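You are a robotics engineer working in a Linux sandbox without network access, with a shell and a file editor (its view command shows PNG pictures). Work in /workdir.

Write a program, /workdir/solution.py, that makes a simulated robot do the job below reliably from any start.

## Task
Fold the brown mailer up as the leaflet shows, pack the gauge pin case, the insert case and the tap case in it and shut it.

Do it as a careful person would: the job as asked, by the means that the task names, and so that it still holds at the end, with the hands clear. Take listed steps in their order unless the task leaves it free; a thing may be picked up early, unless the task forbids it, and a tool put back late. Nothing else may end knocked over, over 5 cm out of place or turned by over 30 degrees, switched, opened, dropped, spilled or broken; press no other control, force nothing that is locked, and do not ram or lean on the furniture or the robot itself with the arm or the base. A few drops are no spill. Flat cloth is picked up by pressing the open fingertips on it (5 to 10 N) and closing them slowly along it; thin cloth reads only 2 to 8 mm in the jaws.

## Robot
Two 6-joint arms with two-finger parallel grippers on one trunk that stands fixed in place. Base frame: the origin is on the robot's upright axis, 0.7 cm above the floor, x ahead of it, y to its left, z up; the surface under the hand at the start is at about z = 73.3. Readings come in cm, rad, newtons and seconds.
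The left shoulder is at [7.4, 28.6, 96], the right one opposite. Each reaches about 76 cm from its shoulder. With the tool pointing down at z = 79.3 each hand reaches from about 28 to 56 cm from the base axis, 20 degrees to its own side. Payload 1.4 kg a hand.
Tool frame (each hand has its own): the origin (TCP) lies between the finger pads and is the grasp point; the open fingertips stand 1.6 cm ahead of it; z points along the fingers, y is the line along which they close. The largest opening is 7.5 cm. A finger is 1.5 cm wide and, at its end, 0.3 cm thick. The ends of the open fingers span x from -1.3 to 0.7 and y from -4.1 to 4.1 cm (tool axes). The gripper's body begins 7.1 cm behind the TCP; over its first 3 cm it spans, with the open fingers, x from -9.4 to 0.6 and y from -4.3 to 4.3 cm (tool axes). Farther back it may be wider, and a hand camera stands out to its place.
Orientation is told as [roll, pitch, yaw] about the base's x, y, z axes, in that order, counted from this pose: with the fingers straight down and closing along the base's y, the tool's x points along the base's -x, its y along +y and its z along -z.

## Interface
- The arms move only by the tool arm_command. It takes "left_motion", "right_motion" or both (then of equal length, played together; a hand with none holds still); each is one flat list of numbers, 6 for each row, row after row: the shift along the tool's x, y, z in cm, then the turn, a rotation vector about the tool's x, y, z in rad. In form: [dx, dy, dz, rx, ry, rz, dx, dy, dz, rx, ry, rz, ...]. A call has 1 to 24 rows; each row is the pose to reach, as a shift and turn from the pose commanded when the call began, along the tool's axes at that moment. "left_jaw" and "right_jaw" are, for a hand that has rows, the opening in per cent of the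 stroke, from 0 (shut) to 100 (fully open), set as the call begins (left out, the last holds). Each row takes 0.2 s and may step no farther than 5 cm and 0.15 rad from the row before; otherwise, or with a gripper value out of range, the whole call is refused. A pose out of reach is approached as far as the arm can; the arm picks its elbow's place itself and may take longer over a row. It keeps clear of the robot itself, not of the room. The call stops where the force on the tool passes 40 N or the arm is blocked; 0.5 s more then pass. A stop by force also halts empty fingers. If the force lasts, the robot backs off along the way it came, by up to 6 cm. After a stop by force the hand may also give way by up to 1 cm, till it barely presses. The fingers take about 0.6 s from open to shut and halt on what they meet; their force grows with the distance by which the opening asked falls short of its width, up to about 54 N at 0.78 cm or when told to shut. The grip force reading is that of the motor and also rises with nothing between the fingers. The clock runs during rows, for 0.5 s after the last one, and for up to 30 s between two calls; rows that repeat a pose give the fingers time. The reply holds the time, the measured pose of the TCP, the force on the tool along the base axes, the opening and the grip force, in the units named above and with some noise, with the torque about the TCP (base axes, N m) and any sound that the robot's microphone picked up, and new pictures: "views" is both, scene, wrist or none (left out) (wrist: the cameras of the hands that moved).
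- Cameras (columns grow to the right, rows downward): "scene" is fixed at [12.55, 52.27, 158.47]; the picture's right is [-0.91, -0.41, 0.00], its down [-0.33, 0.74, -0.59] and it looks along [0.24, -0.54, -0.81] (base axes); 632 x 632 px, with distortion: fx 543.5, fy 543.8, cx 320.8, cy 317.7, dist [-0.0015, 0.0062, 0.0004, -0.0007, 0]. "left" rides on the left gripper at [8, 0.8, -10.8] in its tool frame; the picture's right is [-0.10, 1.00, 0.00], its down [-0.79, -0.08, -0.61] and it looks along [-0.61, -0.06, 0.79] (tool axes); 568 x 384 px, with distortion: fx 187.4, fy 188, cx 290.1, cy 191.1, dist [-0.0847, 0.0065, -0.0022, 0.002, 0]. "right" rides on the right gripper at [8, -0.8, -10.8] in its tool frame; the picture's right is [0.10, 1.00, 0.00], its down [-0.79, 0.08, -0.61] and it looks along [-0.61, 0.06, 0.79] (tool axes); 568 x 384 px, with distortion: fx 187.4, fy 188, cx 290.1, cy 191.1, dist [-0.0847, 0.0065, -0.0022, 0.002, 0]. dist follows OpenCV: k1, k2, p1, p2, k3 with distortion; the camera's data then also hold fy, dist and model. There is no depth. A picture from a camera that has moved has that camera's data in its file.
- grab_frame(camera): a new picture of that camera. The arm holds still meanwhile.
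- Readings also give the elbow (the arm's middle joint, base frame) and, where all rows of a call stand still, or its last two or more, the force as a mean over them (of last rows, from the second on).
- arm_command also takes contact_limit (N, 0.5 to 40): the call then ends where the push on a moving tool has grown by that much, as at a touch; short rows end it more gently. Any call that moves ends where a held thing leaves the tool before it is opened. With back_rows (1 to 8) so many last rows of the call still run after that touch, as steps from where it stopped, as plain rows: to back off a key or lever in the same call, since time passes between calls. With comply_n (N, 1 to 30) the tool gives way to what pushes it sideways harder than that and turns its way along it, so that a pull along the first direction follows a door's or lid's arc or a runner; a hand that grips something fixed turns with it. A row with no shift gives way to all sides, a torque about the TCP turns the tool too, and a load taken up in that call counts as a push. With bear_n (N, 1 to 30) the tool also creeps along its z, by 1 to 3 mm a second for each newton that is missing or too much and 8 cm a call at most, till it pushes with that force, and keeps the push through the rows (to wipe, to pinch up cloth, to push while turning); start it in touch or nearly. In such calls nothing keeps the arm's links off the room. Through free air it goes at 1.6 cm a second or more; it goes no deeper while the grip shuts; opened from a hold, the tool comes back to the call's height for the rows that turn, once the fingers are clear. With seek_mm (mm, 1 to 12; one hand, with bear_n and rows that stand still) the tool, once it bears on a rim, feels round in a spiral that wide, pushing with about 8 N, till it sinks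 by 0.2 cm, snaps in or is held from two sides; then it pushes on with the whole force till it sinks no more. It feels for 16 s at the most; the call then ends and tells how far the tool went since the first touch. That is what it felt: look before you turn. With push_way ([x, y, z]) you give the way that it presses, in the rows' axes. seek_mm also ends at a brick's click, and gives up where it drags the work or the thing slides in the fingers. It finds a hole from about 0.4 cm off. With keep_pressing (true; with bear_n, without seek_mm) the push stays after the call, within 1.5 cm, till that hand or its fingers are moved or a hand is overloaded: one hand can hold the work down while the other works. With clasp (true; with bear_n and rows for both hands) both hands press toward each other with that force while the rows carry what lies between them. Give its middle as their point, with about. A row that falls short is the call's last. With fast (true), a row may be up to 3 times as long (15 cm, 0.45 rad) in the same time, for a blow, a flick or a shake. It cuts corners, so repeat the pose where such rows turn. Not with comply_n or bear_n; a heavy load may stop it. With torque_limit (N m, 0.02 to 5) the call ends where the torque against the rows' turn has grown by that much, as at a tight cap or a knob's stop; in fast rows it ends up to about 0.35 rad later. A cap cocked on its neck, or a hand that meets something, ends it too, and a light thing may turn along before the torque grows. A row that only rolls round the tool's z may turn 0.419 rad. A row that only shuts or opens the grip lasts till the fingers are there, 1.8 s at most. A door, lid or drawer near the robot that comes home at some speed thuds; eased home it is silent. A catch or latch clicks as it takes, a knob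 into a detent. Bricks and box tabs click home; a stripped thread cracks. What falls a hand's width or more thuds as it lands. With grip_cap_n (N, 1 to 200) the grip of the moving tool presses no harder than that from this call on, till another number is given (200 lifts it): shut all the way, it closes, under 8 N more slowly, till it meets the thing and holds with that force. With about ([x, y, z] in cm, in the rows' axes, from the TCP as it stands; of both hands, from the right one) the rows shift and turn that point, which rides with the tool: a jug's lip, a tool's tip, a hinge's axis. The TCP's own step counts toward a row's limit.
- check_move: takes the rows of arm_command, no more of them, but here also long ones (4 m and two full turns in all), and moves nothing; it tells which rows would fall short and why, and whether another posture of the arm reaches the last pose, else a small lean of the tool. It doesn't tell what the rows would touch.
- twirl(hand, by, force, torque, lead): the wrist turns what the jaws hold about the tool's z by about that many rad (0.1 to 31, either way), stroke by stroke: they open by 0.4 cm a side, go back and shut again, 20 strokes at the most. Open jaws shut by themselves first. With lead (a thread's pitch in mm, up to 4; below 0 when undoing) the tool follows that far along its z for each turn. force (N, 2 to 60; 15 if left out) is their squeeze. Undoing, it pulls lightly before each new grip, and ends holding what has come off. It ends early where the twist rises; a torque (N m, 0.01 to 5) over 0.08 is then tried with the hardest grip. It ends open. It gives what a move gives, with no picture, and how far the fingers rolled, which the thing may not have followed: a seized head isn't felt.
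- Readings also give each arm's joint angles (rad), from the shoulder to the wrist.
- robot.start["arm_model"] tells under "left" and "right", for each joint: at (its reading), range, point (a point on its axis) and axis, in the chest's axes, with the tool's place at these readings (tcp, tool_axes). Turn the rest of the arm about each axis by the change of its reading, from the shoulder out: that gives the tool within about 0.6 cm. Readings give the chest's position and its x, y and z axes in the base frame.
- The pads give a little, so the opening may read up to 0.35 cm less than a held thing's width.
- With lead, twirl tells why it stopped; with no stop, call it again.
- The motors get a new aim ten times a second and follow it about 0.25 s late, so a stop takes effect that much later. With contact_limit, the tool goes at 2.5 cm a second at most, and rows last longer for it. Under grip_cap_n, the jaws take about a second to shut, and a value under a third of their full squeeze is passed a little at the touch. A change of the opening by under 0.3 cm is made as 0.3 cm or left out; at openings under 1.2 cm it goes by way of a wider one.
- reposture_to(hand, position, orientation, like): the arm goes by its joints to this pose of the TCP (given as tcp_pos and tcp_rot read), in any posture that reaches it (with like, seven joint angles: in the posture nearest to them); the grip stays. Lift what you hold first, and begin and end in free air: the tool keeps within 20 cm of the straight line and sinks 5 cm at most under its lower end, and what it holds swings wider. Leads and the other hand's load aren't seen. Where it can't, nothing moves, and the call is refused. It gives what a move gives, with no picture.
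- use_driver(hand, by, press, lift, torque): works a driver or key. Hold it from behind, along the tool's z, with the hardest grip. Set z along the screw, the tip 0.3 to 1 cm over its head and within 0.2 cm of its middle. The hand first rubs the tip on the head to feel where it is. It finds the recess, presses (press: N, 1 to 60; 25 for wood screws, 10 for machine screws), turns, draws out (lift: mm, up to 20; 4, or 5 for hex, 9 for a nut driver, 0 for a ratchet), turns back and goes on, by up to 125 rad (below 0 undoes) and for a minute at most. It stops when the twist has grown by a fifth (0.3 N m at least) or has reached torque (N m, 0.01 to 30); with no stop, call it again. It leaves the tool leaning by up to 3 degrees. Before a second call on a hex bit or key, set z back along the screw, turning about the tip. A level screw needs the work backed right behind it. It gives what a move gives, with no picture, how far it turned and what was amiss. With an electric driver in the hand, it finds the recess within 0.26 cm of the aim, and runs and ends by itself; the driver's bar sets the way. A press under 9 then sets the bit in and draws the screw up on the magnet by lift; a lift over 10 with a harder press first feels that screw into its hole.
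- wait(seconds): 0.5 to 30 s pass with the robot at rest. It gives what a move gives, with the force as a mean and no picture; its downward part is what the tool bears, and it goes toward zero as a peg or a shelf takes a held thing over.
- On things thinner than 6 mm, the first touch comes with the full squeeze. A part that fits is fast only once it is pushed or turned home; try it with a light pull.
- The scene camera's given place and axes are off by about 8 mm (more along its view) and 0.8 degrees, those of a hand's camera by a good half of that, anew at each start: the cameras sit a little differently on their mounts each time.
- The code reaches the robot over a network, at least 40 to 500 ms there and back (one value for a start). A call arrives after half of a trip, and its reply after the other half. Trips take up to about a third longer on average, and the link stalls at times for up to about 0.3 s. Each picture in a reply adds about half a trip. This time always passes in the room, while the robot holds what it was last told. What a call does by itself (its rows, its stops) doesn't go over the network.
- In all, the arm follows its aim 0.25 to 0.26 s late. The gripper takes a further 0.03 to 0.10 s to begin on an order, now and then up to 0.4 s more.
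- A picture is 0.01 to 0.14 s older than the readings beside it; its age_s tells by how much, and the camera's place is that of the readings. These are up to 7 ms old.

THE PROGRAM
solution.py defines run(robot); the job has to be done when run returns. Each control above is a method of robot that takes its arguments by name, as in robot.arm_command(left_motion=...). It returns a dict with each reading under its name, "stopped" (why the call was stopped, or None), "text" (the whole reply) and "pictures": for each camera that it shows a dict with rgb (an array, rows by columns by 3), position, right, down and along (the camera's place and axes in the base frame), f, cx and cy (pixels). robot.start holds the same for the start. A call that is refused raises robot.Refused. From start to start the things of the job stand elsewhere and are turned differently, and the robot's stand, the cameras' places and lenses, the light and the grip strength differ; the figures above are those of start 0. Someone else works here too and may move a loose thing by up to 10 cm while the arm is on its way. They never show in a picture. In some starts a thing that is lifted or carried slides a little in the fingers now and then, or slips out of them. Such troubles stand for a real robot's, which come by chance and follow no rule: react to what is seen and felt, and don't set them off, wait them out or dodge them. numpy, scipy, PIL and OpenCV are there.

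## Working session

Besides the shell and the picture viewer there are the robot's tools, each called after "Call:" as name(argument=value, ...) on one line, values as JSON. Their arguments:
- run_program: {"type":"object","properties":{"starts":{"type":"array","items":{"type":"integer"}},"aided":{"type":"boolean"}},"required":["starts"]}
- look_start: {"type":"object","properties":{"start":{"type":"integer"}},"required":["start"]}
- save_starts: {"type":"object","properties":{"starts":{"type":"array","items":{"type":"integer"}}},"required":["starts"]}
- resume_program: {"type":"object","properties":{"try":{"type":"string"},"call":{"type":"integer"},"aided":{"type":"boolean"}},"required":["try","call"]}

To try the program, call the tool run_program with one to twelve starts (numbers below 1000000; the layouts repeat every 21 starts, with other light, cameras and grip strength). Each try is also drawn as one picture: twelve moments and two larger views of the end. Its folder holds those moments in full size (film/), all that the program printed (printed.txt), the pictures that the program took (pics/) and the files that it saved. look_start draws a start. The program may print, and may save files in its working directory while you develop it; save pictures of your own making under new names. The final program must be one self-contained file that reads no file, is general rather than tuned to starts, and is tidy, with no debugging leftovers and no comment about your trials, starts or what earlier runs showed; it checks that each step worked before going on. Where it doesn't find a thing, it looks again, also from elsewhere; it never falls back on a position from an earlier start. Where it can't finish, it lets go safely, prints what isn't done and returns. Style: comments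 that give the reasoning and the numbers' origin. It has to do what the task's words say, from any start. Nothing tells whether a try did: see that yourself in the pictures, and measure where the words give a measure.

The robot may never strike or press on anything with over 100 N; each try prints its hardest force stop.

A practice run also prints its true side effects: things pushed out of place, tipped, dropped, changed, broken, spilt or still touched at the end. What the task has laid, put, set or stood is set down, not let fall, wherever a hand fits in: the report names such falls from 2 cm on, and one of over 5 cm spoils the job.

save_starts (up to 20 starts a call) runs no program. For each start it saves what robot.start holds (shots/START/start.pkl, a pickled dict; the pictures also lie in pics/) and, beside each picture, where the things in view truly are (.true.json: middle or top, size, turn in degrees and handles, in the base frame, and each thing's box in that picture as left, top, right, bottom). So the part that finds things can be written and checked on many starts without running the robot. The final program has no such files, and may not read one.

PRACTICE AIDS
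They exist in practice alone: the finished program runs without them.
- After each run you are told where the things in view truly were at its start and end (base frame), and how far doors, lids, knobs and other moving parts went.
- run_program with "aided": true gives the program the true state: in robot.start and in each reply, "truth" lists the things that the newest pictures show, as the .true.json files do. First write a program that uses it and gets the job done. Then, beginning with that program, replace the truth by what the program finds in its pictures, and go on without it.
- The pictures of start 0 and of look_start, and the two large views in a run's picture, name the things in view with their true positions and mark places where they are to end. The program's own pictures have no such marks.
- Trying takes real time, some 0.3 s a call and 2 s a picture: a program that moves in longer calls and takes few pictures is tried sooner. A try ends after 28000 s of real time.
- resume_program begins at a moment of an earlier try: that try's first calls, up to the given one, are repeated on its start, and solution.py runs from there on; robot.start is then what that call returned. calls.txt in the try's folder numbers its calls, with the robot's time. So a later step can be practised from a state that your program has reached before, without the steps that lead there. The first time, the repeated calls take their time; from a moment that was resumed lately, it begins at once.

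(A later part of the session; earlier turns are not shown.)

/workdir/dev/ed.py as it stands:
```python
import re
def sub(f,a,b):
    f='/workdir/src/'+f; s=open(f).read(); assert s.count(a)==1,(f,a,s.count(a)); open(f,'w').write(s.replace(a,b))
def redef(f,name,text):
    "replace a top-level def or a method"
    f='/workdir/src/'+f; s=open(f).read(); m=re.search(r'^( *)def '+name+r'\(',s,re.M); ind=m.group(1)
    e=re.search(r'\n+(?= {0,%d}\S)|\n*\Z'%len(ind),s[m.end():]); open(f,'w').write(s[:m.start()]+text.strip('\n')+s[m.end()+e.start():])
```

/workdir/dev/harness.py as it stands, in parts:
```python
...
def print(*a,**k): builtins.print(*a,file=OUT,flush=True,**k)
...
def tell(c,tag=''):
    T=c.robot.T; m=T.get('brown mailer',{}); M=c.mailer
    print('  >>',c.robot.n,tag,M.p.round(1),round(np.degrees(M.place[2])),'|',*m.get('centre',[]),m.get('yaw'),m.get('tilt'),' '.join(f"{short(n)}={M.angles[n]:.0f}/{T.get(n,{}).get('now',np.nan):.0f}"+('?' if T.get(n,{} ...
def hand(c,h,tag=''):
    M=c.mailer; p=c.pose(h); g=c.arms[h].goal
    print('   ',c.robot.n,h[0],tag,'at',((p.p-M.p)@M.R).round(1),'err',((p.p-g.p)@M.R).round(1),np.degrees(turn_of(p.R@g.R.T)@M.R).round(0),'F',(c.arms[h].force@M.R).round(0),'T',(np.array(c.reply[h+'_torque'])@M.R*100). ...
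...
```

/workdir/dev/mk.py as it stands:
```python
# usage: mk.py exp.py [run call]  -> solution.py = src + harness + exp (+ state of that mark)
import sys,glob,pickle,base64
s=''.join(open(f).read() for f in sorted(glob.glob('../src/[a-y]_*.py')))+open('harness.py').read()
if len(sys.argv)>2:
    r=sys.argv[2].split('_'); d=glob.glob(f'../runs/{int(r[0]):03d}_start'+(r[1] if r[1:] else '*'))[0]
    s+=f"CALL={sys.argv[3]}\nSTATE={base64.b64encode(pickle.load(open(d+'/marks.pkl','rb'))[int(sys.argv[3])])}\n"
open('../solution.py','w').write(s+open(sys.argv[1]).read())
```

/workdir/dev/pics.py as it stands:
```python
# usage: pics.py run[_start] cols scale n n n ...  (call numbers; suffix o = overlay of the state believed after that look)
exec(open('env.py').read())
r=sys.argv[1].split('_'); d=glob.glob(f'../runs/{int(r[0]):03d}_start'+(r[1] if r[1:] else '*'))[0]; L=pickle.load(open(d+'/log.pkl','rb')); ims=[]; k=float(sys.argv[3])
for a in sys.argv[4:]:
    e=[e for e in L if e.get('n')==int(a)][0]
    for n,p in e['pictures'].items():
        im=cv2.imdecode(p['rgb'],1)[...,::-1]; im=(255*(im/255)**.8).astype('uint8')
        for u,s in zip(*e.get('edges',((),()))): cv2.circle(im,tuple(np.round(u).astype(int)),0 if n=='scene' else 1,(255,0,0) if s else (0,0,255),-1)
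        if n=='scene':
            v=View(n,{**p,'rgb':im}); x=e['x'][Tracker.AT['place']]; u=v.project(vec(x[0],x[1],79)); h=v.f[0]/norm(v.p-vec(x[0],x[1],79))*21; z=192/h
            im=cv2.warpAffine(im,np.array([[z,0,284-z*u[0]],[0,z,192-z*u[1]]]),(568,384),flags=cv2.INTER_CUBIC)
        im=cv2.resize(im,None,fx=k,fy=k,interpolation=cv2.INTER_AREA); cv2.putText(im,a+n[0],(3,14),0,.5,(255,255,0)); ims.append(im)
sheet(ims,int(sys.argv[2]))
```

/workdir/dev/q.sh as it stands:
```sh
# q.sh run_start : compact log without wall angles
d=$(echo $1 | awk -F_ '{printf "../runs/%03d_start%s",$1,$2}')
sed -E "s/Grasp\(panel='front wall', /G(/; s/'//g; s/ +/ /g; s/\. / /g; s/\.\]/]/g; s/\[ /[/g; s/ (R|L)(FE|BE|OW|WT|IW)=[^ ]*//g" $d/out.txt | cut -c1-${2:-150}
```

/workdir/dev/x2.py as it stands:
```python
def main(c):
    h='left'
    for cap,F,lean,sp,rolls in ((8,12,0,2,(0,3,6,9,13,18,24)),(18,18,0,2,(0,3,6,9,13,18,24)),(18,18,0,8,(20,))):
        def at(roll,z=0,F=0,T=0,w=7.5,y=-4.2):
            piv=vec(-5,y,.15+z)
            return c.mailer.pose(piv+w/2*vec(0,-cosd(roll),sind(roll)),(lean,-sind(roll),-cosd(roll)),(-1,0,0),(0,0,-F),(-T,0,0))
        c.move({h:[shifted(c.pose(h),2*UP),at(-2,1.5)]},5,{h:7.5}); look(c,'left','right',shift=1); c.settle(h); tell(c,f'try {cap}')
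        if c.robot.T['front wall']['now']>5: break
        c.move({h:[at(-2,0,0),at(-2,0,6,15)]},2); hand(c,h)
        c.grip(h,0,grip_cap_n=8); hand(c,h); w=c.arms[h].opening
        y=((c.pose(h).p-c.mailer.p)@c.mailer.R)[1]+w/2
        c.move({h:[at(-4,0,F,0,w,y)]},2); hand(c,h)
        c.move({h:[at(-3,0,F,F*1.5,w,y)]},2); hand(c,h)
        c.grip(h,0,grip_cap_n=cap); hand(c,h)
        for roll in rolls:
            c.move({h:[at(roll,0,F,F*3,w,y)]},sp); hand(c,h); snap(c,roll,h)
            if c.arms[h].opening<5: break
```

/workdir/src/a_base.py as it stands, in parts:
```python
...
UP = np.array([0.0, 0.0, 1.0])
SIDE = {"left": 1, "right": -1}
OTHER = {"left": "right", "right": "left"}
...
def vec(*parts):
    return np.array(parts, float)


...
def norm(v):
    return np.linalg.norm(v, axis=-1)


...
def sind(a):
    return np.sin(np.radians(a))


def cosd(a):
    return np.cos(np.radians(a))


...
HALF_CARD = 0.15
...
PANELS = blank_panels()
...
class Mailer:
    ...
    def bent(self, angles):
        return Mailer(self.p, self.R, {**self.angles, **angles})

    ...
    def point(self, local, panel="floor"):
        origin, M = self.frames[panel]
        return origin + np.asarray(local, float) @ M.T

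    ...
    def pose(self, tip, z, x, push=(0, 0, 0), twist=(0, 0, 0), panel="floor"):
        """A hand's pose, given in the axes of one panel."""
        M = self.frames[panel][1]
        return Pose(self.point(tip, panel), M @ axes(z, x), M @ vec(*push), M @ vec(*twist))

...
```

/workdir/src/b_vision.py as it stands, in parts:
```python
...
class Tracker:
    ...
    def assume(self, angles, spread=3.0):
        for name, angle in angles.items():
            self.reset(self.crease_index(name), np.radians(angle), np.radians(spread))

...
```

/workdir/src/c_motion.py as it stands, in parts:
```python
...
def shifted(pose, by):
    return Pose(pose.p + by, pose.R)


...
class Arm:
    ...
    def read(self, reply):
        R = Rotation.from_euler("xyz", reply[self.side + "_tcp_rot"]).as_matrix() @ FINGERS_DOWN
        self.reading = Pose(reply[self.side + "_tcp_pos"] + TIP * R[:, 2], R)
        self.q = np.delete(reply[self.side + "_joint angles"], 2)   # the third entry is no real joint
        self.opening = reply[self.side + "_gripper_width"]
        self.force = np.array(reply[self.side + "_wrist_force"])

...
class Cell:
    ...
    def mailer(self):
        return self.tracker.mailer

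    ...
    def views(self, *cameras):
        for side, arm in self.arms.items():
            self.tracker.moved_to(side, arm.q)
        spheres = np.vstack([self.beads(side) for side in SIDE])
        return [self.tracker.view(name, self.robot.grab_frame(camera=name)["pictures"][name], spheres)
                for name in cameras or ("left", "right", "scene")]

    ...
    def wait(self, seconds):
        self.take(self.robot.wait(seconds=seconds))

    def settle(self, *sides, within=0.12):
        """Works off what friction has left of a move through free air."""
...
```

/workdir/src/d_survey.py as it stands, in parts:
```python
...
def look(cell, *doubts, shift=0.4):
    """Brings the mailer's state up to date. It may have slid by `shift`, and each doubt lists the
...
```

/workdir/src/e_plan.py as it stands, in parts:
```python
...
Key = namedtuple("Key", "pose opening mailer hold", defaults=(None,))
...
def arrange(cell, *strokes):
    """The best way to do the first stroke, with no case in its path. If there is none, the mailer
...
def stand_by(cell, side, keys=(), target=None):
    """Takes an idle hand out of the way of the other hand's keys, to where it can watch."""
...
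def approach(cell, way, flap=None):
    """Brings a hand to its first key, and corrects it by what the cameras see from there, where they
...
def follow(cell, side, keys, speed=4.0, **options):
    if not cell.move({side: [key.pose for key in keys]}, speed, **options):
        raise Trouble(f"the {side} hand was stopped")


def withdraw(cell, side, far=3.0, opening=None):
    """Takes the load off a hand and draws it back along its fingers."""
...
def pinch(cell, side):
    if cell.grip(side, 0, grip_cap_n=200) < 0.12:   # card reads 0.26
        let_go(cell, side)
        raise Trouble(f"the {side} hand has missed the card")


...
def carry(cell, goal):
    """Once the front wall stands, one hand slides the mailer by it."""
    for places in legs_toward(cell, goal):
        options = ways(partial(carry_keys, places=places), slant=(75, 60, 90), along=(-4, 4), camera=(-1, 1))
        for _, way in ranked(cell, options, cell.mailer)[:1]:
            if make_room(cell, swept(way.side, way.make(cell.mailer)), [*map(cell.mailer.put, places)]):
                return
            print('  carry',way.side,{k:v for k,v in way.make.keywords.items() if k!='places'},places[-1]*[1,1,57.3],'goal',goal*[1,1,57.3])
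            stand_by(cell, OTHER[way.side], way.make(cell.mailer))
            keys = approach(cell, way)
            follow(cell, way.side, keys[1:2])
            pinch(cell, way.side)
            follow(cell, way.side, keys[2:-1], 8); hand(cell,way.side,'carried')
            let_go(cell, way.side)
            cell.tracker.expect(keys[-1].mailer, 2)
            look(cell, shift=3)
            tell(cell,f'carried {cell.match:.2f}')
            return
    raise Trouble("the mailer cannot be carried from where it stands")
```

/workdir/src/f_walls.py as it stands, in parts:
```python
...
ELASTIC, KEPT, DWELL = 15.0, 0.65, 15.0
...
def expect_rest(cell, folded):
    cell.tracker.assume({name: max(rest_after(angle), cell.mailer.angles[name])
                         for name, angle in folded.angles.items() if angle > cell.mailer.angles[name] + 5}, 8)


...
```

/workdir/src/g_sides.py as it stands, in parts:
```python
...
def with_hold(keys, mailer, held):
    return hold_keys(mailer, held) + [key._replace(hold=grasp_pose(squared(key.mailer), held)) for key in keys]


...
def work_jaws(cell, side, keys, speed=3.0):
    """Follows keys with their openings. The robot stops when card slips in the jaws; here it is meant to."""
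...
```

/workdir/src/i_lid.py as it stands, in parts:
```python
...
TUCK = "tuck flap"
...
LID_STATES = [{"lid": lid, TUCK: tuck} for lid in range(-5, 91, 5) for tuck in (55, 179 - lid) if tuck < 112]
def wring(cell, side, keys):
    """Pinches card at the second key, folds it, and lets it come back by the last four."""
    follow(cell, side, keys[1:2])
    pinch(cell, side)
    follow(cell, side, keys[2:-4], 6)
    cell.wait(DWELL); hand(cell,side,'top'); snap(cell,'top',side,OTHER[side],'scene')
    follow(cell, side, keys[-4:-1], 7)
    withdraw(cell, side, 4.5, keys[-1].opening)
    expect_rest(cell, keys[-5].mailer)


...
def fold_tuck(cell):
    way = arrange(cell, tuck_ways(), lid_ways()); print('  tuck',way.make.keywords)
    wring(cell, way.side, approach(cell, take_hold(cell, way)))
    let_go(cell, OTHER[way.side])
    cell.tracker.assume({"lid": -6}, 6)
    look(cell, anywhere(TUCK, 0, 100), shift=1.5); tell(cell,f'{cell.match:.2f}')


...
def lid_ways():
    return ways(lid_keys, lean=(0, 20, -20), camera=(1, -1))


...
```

```bash
cd /workdir/dev; cp -r ../src ../bak/src053; python3 - <<'E'
exec(open('ed.py').read())
sub('e_plan.py',"follow(cell, way.side, keys[2:-1], 8); hand(cell,way.side,'carried')",
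"""# Slid fast, the mailer chatters, and the cases in it wander to where the wings have to go.
            follow(cell, way.side, keys[2:-1], 1.7 if cell.inside else 8); hand(cell,way.side,'carried')""")
sub('i_lid.py',"""    follow(cell, side, keys[1:2])
    pinch(cell, side)
""","""    follow(cell, side, keys[1:2])
    cell.settle(side, within=0.3)
    pinch(cell, side)
""")
E
cat > x1.py <<'E'
TOP,FIRM,TUCKED=130,3.5,120
def tuck_keys(mailer, side, slant, sway, held):
    s, lid, tuck = SIDE[side], mailer.angles["lid"], mailer.angles[TUCK]
    fingers = vec(s * cosd(slant), -sind(slant), 0)
    def key(lid, tuck, opening, back=0.0):
        shape = mailer.bent({"lid": lid, TUCK: tuck})
        tip = vec(-4.5 * s, PANELS[TUCK].crease + 2.6, 0) - back * fingers
        return Key(shape.pose(tip, fingers, (0, -1, 0), panel=TUCK), opening, shape)
    keys = [key(lid, tuck, 3.0, 5), key(lid, tuck, 3.0)]
    keys += [key(*angles, 0.3) for angles in np.linspace((lid, tuck), (-sway, TOP), 6)[1:]]
    r=.56*TOP
    return with_hold(keys + [key(-20, r+16, 0.3), key(10, r-8, 0.3), key(-6, r, 2.6), key(-6, r, 2.6, 5)], mailer, held)
def lid_keys(mailer, camera, lean):
    crease, start, tucked = PANELS[TUCK].crease, (mailer.angles["lid"], mailer.angles[TUCK]), TUCKED
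    def key(shape, tip, finger, tilt, opening, press=0.0, inward=0.0):
        lid = shape.angles["lid"]
        push = inward * vec(0, sind(lid), -cosd(lid)) - press * vec(0, cosd(lid), sind(lid))
        fingers = cosd(lean) * vec(0, sind(tilt), -cosd(tilt)) - vec(camera * sind(lean), 0, 0)
        middle = tip - finger * opening / 2 * vec(0, cosd(tilt), sind(tilt)) - 0.5 * abs(sind(lean)) * fingers
        return Key(mailer.pose(middle, fingers, (camera, 0, 0), push), opening, shape)
    def touches(lid, tuck):
        shape = mailer.bent({"lid": lid, TUCK: tuck})
        points = [shape.point((0, crease + along, -HALF_CARD), panel) for along, panel in ((3.5, TUCK), (-3.5, "lid"))]
        return shape, *((points - mailer.p) @ mailer.R)
    def astride(lid, tuck, press=0.0, inward=0.0, lift=0.0):
        shape, front, back = touches(lid, tuck)
        return key(shape, front + lift * UP, -1, max(lid + tuck / 2 - 90, -5), norm(back - front), press, inward)
    def on_lid(lid, tilt, opening, press=0.0):
        shape, _, back = touches(lid, 180 - lid)
        return key(shape, back, 1, tilt, opening, press)
    keys = [astride(*start, lift=3)] + [astride(*values) for values in np.linspace((*start, 0, 0), (30, 92, 2, .6*FIRM), 4)]
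    keys += [astride(32, 105, 2, FIRM)] + [astride(33, tucked, 2, FIRM)] * 4 + [astride(45, tucked, 2, 2),astride(55, tucked, 2, 1),astride(63, tucked, 2.5, .5), astride(75, tucked, 3)]
    keys += [on_lid(79, 25, 4.2, 4), on_lid(83, 10, 4.9, 4), on_lid(86, 0, 5.8, 5), on_lid(90, 0, 5.8, 9)]
    return keys + [keys[-1]._replace(pose=shifted(keys[-1].pose, 4 * UP))]
def reach(c,side):
    M=c.mailer; P=c.pose(side); tips=(P.p+np.outer([1,-1],P.R[:,1])*c.arms[side].opening/2-M.p)@M.R
    return norm(tips[:,1:]-[5.4,5.8]).max()
def show(c,side):
    c.views(side); T=c.robot.T; M=c.mailer; P=c.pose(side); g=c.arms[side].goal
    print(c.robot.n,'err',((P.p-g.p)@M.R).round(1),'w',c.arms[side].opening,f'd {reach(c,side):.2f}','box',T['brown mailer']['centre'],T['brown mailer']['tilt'],'BW',T['back wall']['now'],'lid',T['lid']['now'],'tuck',T[TUCK]['now'])
def main(cell):
    fold_tuck(cell)
    way = arrange(cell, lid_ways()); print('  lid',way.side,way.make.keywords)
    side = way.side
    stand_by(cell, OTHER[side], way.make(cell.mailer))
    keys = approach(cell, way)
    for ks in [keys[1:5],keys[5:6],keys[6:10]]+[[k] for k in keys[10:]]:
        work_jaws(cell, side, ks); show(cell,side)
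    cell.wait(30); show(cell,side); cell.wait(30); show(cell,side)
    cell.tracker.assume({"lid": 90, TUCK: 90}, 3)
    stand_by(cell, side)
    look(cell, LID_STATES, shift=1.5); tell(cell,f'{cell.match:.2f}')
E
python3 mk.py x1.py 53_8 848
```

```text
(no output)
```

Call:
resume_program(try="053_start8", call=848, aided=true)

```text
start 8: the program ran to its end; ended at 1744 s after 91 calls; force stops 0; side effects: none; picture: runs/056_start8/film.png
truly, at the start (base frame, cm): brown mailer middle [50.5, 20.1, 75.1], turned 149.0 degrees; gauge pin case middle [54.7, -11.8, 75.8], turned 59.0 degrees; brown mailer inside top [50.2, 19.7, 75.3], turned 149.0 degrees; insert case middle [41.1, 57.1, 75.8], turned -113.0 degrees; tap case middle [43.3, -17.5, 75.8], turned -109.0 degrees; brown mailer right inner wall middle [34.1, 30.1, 75.1], turned to 0.0 degrees (shut 90.0, open 0.0); brown mailer right wall top middle [36.8, 28.4, 75.1], turned to 0.0 degrees (shut 90.0, open 0.0); brown mailer tuck flap middle [37.8, -0.6, 75.1], turned to -0.0 degrees (shut 90.0, open 0.0); brown mailer right outer wall middle [39.6, 26.7, 75.1], turned to -0.0 degrees (shut 90.0, open 0.0); brown mailer right back ear middle [36.1, 19.3, 75.1], turned to 0.0 degrees (shut 90.0, open 0.0); brown mailer right lid wing middle [32.6, 11.7, 75.1], turned to 0.0 degrees (shut 90.0, open 0.0); brown mailer lid middle [41.9, 6.1, 75.1], turned to -0.0 degrees (shut 90.0, open 0.0); brown mailer right front ear middle [44.6, 33.2, 75.1], turned to -0.0 degrees (shut 90.0, open 0.0); brown mailer left lid wing middle [51.1, 0.4, 75.1], turned to 0.0 degrees (shut 90.0, open 0.0); brown mailer back wall middle [46.1, 13.0, 75.1], turned to -0.0 degrees (shut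 90.0, open 0.0); brown mailer front wall middle [54.8, 27.1, 75.1], turned to 0.0 degrees (shut 90.0, open 0.0)
truly, at the end (base frame, cm): brown mailer middle [34.6, -10.9, 75.1], turned -59.0 degrees; gauge pin case middle [38.5, -15.7, 76.1], turned 34.0 degrees; brown mailer inside top [34.9, -10.7, 75.3], turned -59.0 degrees; insert case middle [35.6, -7.3, 76.1], turned 122.0 degrees; tap case middle [31.7, -8.9, 76.1], turned -62.0 degrees; brown mailer tuck flap middle [36.3, -9.8, 91.8], turned to 74.0 degrees (shut 90.0, open 0.0); brown mailer right lid wing middle [41.4, -16.7, 86.0], turned to 93.6 degrees (shut 90.0, open 0.0); brown mailer lid middle [38.8, -8.3, 86.1], turned to 4.1 degrees (shut 90.0, open 0.0); brown mailer right wall top middle [39.5, -19.0, 81.0], turned to 83.5 degrees (shut 90.0, open 0.0); brown mailer right outer wall middle [39.7, -19.3, 78.0], turned to 89.6 degrees (shut 90.0, open 0.0); brown mailer left lid wing middle [32.2, -1.5, 86.0], turned to 75.7 degrees (shut 90.0, open 0.0); brown mailer front wall middle [30.0, -13.7, 78.0], turned to 90.1 degrees (shut 90.0, open 0.0); brown mailer back wall middle [39.2, -8.1, 78.0], turned to 90.5 degrees (shut 90.0, open 0.0); brown mailer left wall top middle [29.6, -2.8, 80.9], turned to 93.8 degrees (shut 90.0, open 0.0); brown mailer left inner wall middle [29.8, -3.1, 78.0], turned to 85.5 degrees (shut 90.0, open 0.0); brown mailer left outer wall middle [29.5, -2.5, 78.0], turned to 89.5 degrees (shut 90.0, open 0.0)
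truly, parts that move: brown mailer right inner wall turns from 90 (shut) to 0 (open) degrees: 0 at the start, 0 to 95.7 on the way, 95.7 at the end; brown mailer right wall top turns from 90 (shut) to 0 (open) degrees: 0 at the start, 0 to 83.5 on the way, 83.5 at the end; brown mailer tuck flap turns from 90 (shut) to 0 (open) degrees: -0 at the start, -3.7 to 164.5 on the way, 74 at the end; brown mailer right outer wall turns from 90 (shut) to 0 (open) degrees: -0 at the start, -0 to 89.6 on the way, 89.6 at the end; brown mailer right back ear turns from 90 (shut) to 0 (open) degrees: 0 at the start, 0 to 0 on the way, 0 at the end; brown mailer right lid wing turns from 90 (shut) to 0 (open) degrees: 0 at the start, 0 to 95.9 on the way, 93.6 at the end; brown mailer lid turns from 90 (shut) to 0 (open) degrees: -0 at the start, -36.6 to 25.4 on the way, 4.1 at the end; brown mailer right front ear turns from 90 (shut) to 0 (open) degrees: -0 at the start, -0 to 89.5 on the way, 89.5 at the end
```

```bash
cd /workdir/dev; sh q.sh 56_8 | grep -v ' [lr] at '
```

```text
 tuck {side: left, sway: 48, slant: 48, held: G(along=5.0, slant=45, camera=1)}
 878 l top at [-4.1 11.2 13.9] err [0.4 0.4 0.8] [2 -0 -0] F [-5 -6 6] T [-23 11 -25] w 0.22
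 >> 888 0.85 [40.4 -9.8 75.3] -91 | 41.8 -9.2 75.1 -90.0 0 FW=91/90 BW=89/90 LID=-5/-6 TF=73/71 RLW=89/89 LLW=89/76
 lid right {lean: -20, camera: -1}
908 err [0.2 0.2 0.2] w 4.97 d 11.09 box [41.7, -9.2, 75.1] 0 BW 91.3 lid 19.7 tuck 100.6
910 err [0.3 0.6 0 ] w 4.51 d 9.89 box [41.6, -9.2, 75.1] 0 BW 91.3 lid 19.9 tuck 115.7
912 err [0.2 0.7 0.1] w 3.62 d 8.94 box [41.4, -9.2, 75.1] 0 BW 91.3 lid 19.6 tuck 132.0
914 err [0.1 1.4 1 ] w 3.62 d 8.69 box [41.0, -9.2, 75.1] 0 BW 91.3 lid 20.0 tuck 137.8
916 err [-0.1 1.6 1.6] w 3.67 d 8.55 box [40.5, -9.2, 75.1] 0 BW 91.3 lid 22.9 tuck 140.4
918 err [-0.3 2 2.3] w 3.7 d 8.13 box [39.8, -9.0, 75.1] 0 BW 91.3 lid 23.8 tuck 148.5
920 err [-1.2 2.8 5.4] w 3.78 d 8.84 box [40.0, -8.5, 75.1] 0 BW 91.1 lid 24.3 tuck 164.5
922 err [-1.1 3 3.3] w 4.24 d 8.04 box [40.0, -8.5, 75.1] 0 BW 91.1 lid 24.2 tuck 138.0
924 err [-0.8 3.4 2.9] w 4.97 d 8.77 box [39.8, -8.6, 75.1] 0 BW 89.3 lid 17.5 tuck 93.8
926 err [-0.8 4.4 3.2] w 5.78 d 8.93 box [39.8, -8.6, 75.3] 2 BW 88.9 lid 12.7 tuck 93.8
928 err [-0.6 5 2.9] w 5.81 d 8.08 box [40.0, -8.6, 76.3] 13 BW 88.8 lid 25.4 tuck 93.8
930 err [-0.2 1.3 0.6] w 5.81 d 12.44 box [37.0, -9.4, 75.1] 0 BW 91.3 lid 9.2 tuck 92.6
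932 err [-0.2 1.2 0.6] w 5.81 d 12.48 box [36.9, -9.4, 75.1] 0 BW 91.3 lid 9.2 tuck 92.6
934 err [-0.2 1.2 0.6] w 5.81 d 12.48 box [36.9, -9.4, 75.1] 0 BW 91.3 lid 9.2 tuck 92.5
 >> 939 0.19 [35.6 -9.3 75.3] -82 | 34.6 -10.9 75.1 -59.0 0 FW=91/90 BW=89/90 LID=13/4 TF=56/74 RLW=89/94 LLW=89/76
== MARK 939 end t 1742.4 cpu 4
```

```bash
cd /workdir/dev; python3 - <<'E'
s=open('x1.py').read()
s=s[:s.index('def main')]+'''
def sh(c,side):
    c.views(); T=c.robot.T; M=c.mailer; P=c.pose(side); g=c.arms[side].goal
    print(c.robot.n,'err',((P.p-g.p)@M.R).round(1),'w',c.arms[side].opening,'box',T['brown mailer']['centre'],T['brown mailer']['tilt'],'BW',T['back wall']['now'],'lid',T['lid']['now'],'tuck',T[TUCK]['now'],'LLW',T['left lid wing']['now'],'RLW',T['right lid wing']['now'])
def wring(cell, side, keys):
    follow(cell, side, keys[1:2])
    cell.settle(side, within=0.3)
    pinch(cell, side); sh(cell,side)
    follow(cell, side, keys[2:-6], 6); sh(cell,side)
    follow(cell, side, keys[-6:-5], 6); sh(cell,side)
    follow(cell, side, keys[-5:-4], 6); sh(cell,side)
    cell.wait(DWELL); sh(cell,side)
    follow(cell, side, keys[-4:-3], 7); sh(cell,side)
    follow(cell, side, keys[-3:-1], 7); sh(cell,side)
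    withdraw(cell, side, 4.5, keys[-1].opening); sh(cell,side)
    expect_rest(cell, keys[-5].mailer)
def main(cell):
    fold_tuck(cell)
'''
open('x2.py','w').write(s)
E
python3 mk.py x2.py 53_8 848
```

```text
(no output)
```

Call:
resume_program(try="053_start8", call=848, aided=true)

```text
start 8: the program ran to its end; ended at 1611 s after 64 calls; force stops 0; side effects: none; picture: runs/057_start8/film.png
truly, at the start (base frame, cm): brown mailer middle [50.5, 20.1, 75.1], turned 149.0 degrees; gauge pin case middle [54.7, -11.8, 75.8], turned 59.0 degrees; brown mailer inside top [50.2, 19.7, 75.3], turned 149.0 degrees; insert case middle [41.1, 57.1, 75.8], turned -113.0 degrees; tap case middle [43.3, -17.5, 75.8], turned -109.0 degrees; brown mailer right inner wall middle [34.1, 30.1, 75.1], turned to 0.0 degrees (shut 90.0, open 0.0); brown mailer right wall top middle [36.8, 28.4, 75.1], turned to 0.0 degrees (shut 90.0, open 0.0); brown mailer tuck flap middle [37.8, -0.6, 75.1], turned to -0.0 degrees (shut 90.0, open 0.0); brown mailer right outer wall middle [39.6, 26.7, 75.1], turned to -0.0 degrees (shut 90.0, open 0.0); brown mailer right back ear middle [36.1, 19.3, 75.1], turned to 0.0 degrees (shut 90.0, open 0.0); brown mailer right lid wing middle [32.6, 11.7, 75.1], turned to 0.0 degrees (shut 90.0, open 0.0); brown mailer lid middle [41.9, 6.1, 75.1], turned to -0.0 degrees (shut 90.0, open 0.0); brown mailer right front ear middle [44.6, 33.2, 75.1], turned to -0.0 degrees (shut 90.0, open 0.0); brown mailer left lid wing middle [51.1, 0.4, 75.1], turned to 0.0 degrees (shut 90.0, open 0.0); brown mailer back wall middle [46.1, 13.0, 75.1], turned to -0.0 degrees (shut 90.0, open 0.0); brown mailer front wall middle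 [54.8, 27.1, 75.1], turned to 0.0 degrees (shut 90.0, open 0.0)
truly, at the end (base frame, cm): brown mailer middle [41.8, -9.2, 75.1], turned -91.0 degrees; gauge pin case middle [43.0, -15.2, 76.1], turned 3.0 degrees; brown mailer inside top [42.2, -9.2, 75.3], turned -91.0 degrees; insert case middle [44.5, -6.8, 76.1], turned 89.0 degrees; tap case middle [40.4, -6.0, 76.1], turned -92.0 degrees; brown mailer right front ear middle [38.6, -18.7, 77.9], turned to 89.5 degrees (shut 90.0, open 0.0); brown mailer right wall top middle [41.6, -18.8, 81.0], turned to 83.5 degrees (shut 90.0, open 0.0); brown mailer right inner wall middle [41.6, -18.4, 78.1], turned to 95.7 degrees (shut 90.0, open 0.0); brown mailer right outer wall middle [41.6, -19.1, 78.0], turned to 89.6 degrees (shut 90.0, open 0.0); brown mailer left lid wing middle [45.6, -0.1, 86.4], turned to 76.8 degrees (shut 90.0, open 0.0); brown mailer tuck flap middle [45.6, -9.3, 92.4], turned to 70.3 degrees (shut 90.0, open 0.0); brown mailer right lid wing middle [45.3, -18.0, 86.4], turned to 89.3 degrees (shut 90.0, open 0.0); brown mailer front wall middle [36.4, -9.1, 78.0], turned to 90.2 degrees (shut 90.0, open 0.0); brown mailer left wall top middle [41.9, 0.3, 80.9], turned to 86.5 degrees (shut 90.0, open 0.0); brown mailer lid middle [47.5, -9.3, 86.1], turned to -4.6 degrees (shut 90.0, open 0.0); brown mailer back wall middle [47.1, -9.3, 78.0], turned to 90.2 degrees (shut 90.0, open 0.0)
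truly, parts that move: brown mailer right inner wall turns from 90 (shut) to 0 (open) degrees: 0 at the start, 0 to 95.7 on the way, 95.7 at the end; brown mailer right wall top turns from 90 (shut) to 0 (open) degrees: 0 at the start, 0 to 83.5 on the way, 83.5 at the end; brown mailer tuck flap turns from 90 (shut) to 0 (open) degrees: -0 at the start, -3.5 to 122.4 on the way, 70.3 at the end; brown mailer right outer wall turns from 90 (shut) to 0 (open) degrees: -0 at the start, -0 to 89.6 on the way, 89.6 at the end; brown mailer right back ear turns from 90 (shut) to 0 (open) degrees: 0 at the start, 0 to 0 on the way, 0 at the end; brown mailer right lid wing turns from 90 (shut) to 0 (open) degrees: 0 at the start, 0 to 89.3 on the way, 89.3 at the end; brown mailer lid turns from 90 (shut) to 0 (open) degrees: -0 at the start, -33 to -0 on the way, -4.6 at the end; brown mailer right front ear turns from 90 (shut) to 0 (open) degrees: -0 at the start, -0 to 89.5 on the way, 89.5 at the end
```

```bash
cd /workdir/dev; sh q.sh 57_8 | grep -v ' [lr] at '
```

```text
 tuck {side: left, sway: 48, slant: 48, held: G(along=5.0, slant=45, camera=1)}
876 err [0 0 0] w 0.22 box [41.6, -9.2, 75.1] 0 BW 89.6 lid 0.0 tuck -3.5 LLW 90.5 RLW 89.3
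880 err [0.2 -0.5 0.9] w 0.22 box [42.0, -9.2, 75.2] 1 BW 84.9 lid -12.3 tuck 64.3 LLW 90.5 RLW 89.3
884 err [0.4 0 0.9] w 0.22 box [42.0, -9.2, 75.2] 1 BW 84.3 lid -23.5 tuck 95.0 LLW 90.5 RLW 89.3
888 err [0.4 0.3 1.2] w 0.22 box [42.1, -9.3, 75.2] 1 BW 84.1 lid -32.6 tuck 122.2 LLW 76.8 RLW 89.3
892 err [0.4 0.3 1.2] w 0.22 box [42.1, -9.3, 75.2] 1 BW 84.3 lid -33.0 tuck 122.4 LLW 76.8 RLW 89.3
896 err [0.3 -0 0.5] w 0.22 box [42.1, -9.3, 75.2] 1 BW 89.4 lid -13.1 tuck 82.8 LLW 76.8 RLW 89.3
900 err [0.1 0.2 0.4] w 0.22 box [41.8, -9.2, 75.1] 0 BW 90.2 lid -4.6 tuck 70.3 LLW 76.8 RLW 89.3
906 err [0.1 -0 0.3] w 2.62 box [41.8, -9.2, 75.1] 0 BW 90.2 lid -4.6 tuck 70.3 LLW 76.8 RLW 89.3
 >> 912 0.83 [40.4 -9.8 75.3] -92 | 41.8 -9.2 75.1 -91.0 0 FW=91/90 BW=89/90 LID=-3/-5 TF=76/70 RLW=88/89 LLW=89/77
== MARK 912 end t 1609.3 cpu 3
```

```bash
cd /workdir/dev; python3 pics.py 57_8 3 0.8 882 883 884 886 887 888
```

```text
(no output)
```

View /workdir/tmp/a.png

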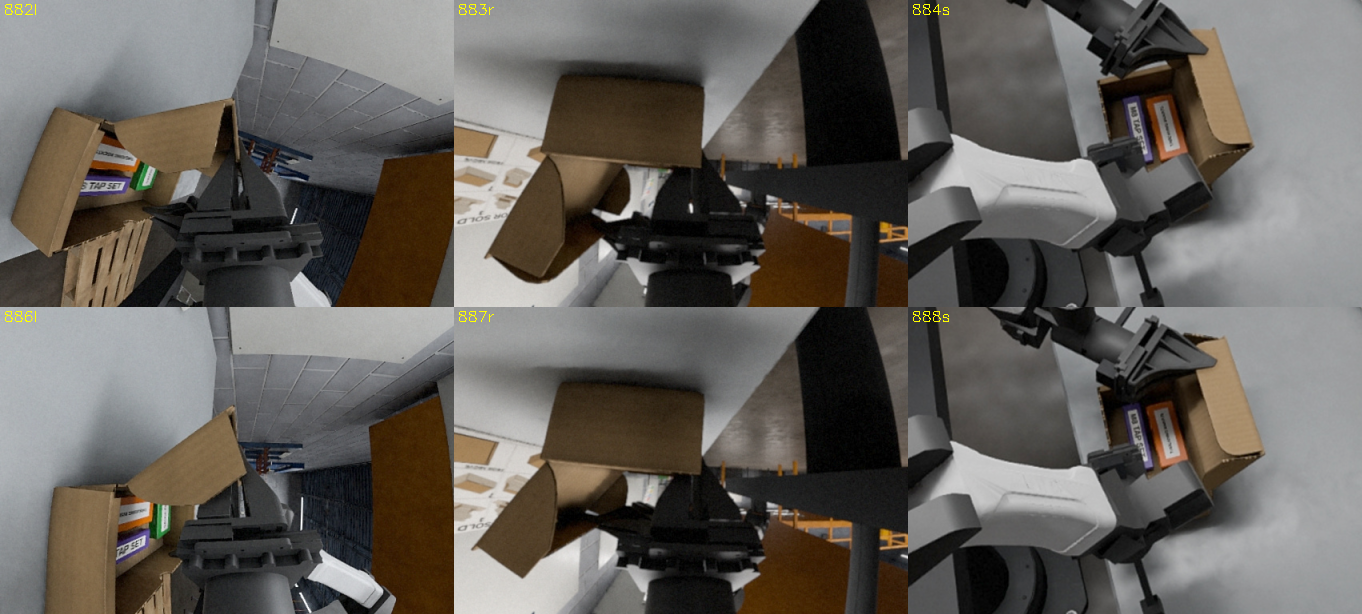

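```bash
cd /workdir/dev; sed -i 's/tip = vec(-4.5 \* s, PANELS\[TUCK\].crease + 2.6, 0)/tip = vec(-3.8 * s, PANELS[TUCK].crease + 3.0, 0)/' x1.py; python3 mk.py x1.py 53_8 848
```

```text
(no output)
```

Call:
resume_program(try="053_start8", call=848, aided=true)

```text
start 8: the program ran to its end; ended at 1813 s after 130 calls; force stops 0; side effects: none; picture: runs/058_start8/film.png
truly, at the start (base frame, cm): brown mailer middle [50.5, 20.1, 75.1], turned 149.0 degrees; gauge pin case middle [54.7, -11.8, 75.8], turned 59.0 degrees; brown mailer inside top [50.2, 19.7, 75.3], turned 149.0 degrees; insert case middle [41.1, 57.1, 75.8], turned -113.0 degrees; tap case middle [43.3, -17.5, 75.8], turned -109.0 degrees; brown mailer right inner wall middle [34.1, 30.1, 75.1], turned to 0.0 degrees (shut 90.0, open 0.0); brown mailer right wall top middle [36.8, 28.4, 75.1], turned to 0.0 degrees (shut 90.0, open 0.0); brown mailer tuck flap middle [37.8, -0.6, 75.1], turned to -0.0 degrees (shut 90.0, open 0.0); brown mailer right outer wall middle [39.6, 26.7, 75.1], turned to -0.0 degrees (shut 90.0, open 0.0); brown mailer right back ear middle [36.1, 19.3, 75.1], turned to 0.0 degrees (shut 90.0, open 0.0); brown mailer right lid wing middle [32.6, 11.7, 75.1], turned to 0.0 degrees (shut 90.0, open 0.0); brown mailer lid middle [41.9, 6.1, 75.1], turned to -0.0 degrees (shut 90.0, open 0.0); brown mailer right front ear middle [44.6, 33.2, 75.1], turned to -0.0 degrees (shut 90.0, open 0.0); brown mailer left lid wing middle [51.1, 0.4, 75.1], turned to 0.0 degrees (shut 90.0, open 0.0); brown mailer back wall middle [46.1, 13.0, 75.1], turned to -0.0 degrees (shut 90.0, open 0.0); brown mailer front wall middle [54.8, 27.1, 75.1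], turned to 0.0 degrees (shut 90.0, open 0.0)
truly, at the end (base frame, cm): brown mailer right wall top middle [40.5, -17.2, 81.0], turned to 83.5 degrees (shut 90.0, open 0.0); brown mailer right lid wing middle [41.1, -16.7, 78.6], turned to 89.3 degrees (shut 90.0, open 0.0); brown mailer right outer wall middle [40.2, -17.4, 78.0], turned to 89.6 degrees (shut 90.0, open 0.0); brown mailer lid middle [47.6, -10.9, 80.7], turned to 91.3 degrees (shut 90.0, open 0.0); brown mailer front wall middle [43.9, -6.8, 78.0], turned to 89.2 degrees (shut 90.0, open 0.0); brown mailer back wall middle [51.1, -14.8, 78.0], turned to 91.2 degrees (shut 90.0, open 0.0); brown mailer left wall top middle [54.7, -4.5, 80.9], turned to 86.5 degrees (shut 90.0, open 0.0); brown mailer left inner wall middle [54.4, -4.8, 78.1], turned to 92.7 degrees (shut 90.0, open 0.0); brown mailer left outer wall middle [54.9, -4.3, 78.0], turned to 89.5 degrees (shut 90.0, open 0.0)
truly, parts that move: brown mailer right inner wall turns from 90 (shut) to 0 (open) degrees: 0 at the start, 0 to 95.7 on the way, 95.7 at the end; brown mailer right wall top turns from 90 (shut) to 0 (open) degrees: 0 at the start, 0 to 83.5 on the way, 83.5 at the end; brown mailer tuck flap turns from 90 (shut) to 0 (open) degrees: -0 at the start, -1.5 to 130.3 on the way, 88.3 at the end; brown mailer right outer wall turns from 90 (shut) to 0 (open) degrees: -0 at the start, -0 to 89.6 on the way, 89.6 at the end; brown mailer right back ear turns from 90 (shut) to 0 (open) degrees: 0 at the start, 0 to 0 on the way, 0 at the end; brown mailer right lid wing turns from 90 (shut) to 0 (open) degrees: 0 at the start, 0 to 89.3 on the way, 89.3 at the end; brown mailer lid turns from 90 (shut) to 0 (open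) degrees: -0 at the start, -35.8 to 91.3 on the way, 91.3 at the end; brown mailer right front ear turns from 90 (shut) to 0 (open) degrees: -0 at the start, -0 to 89.5 on the way, 89.5 at the end
```

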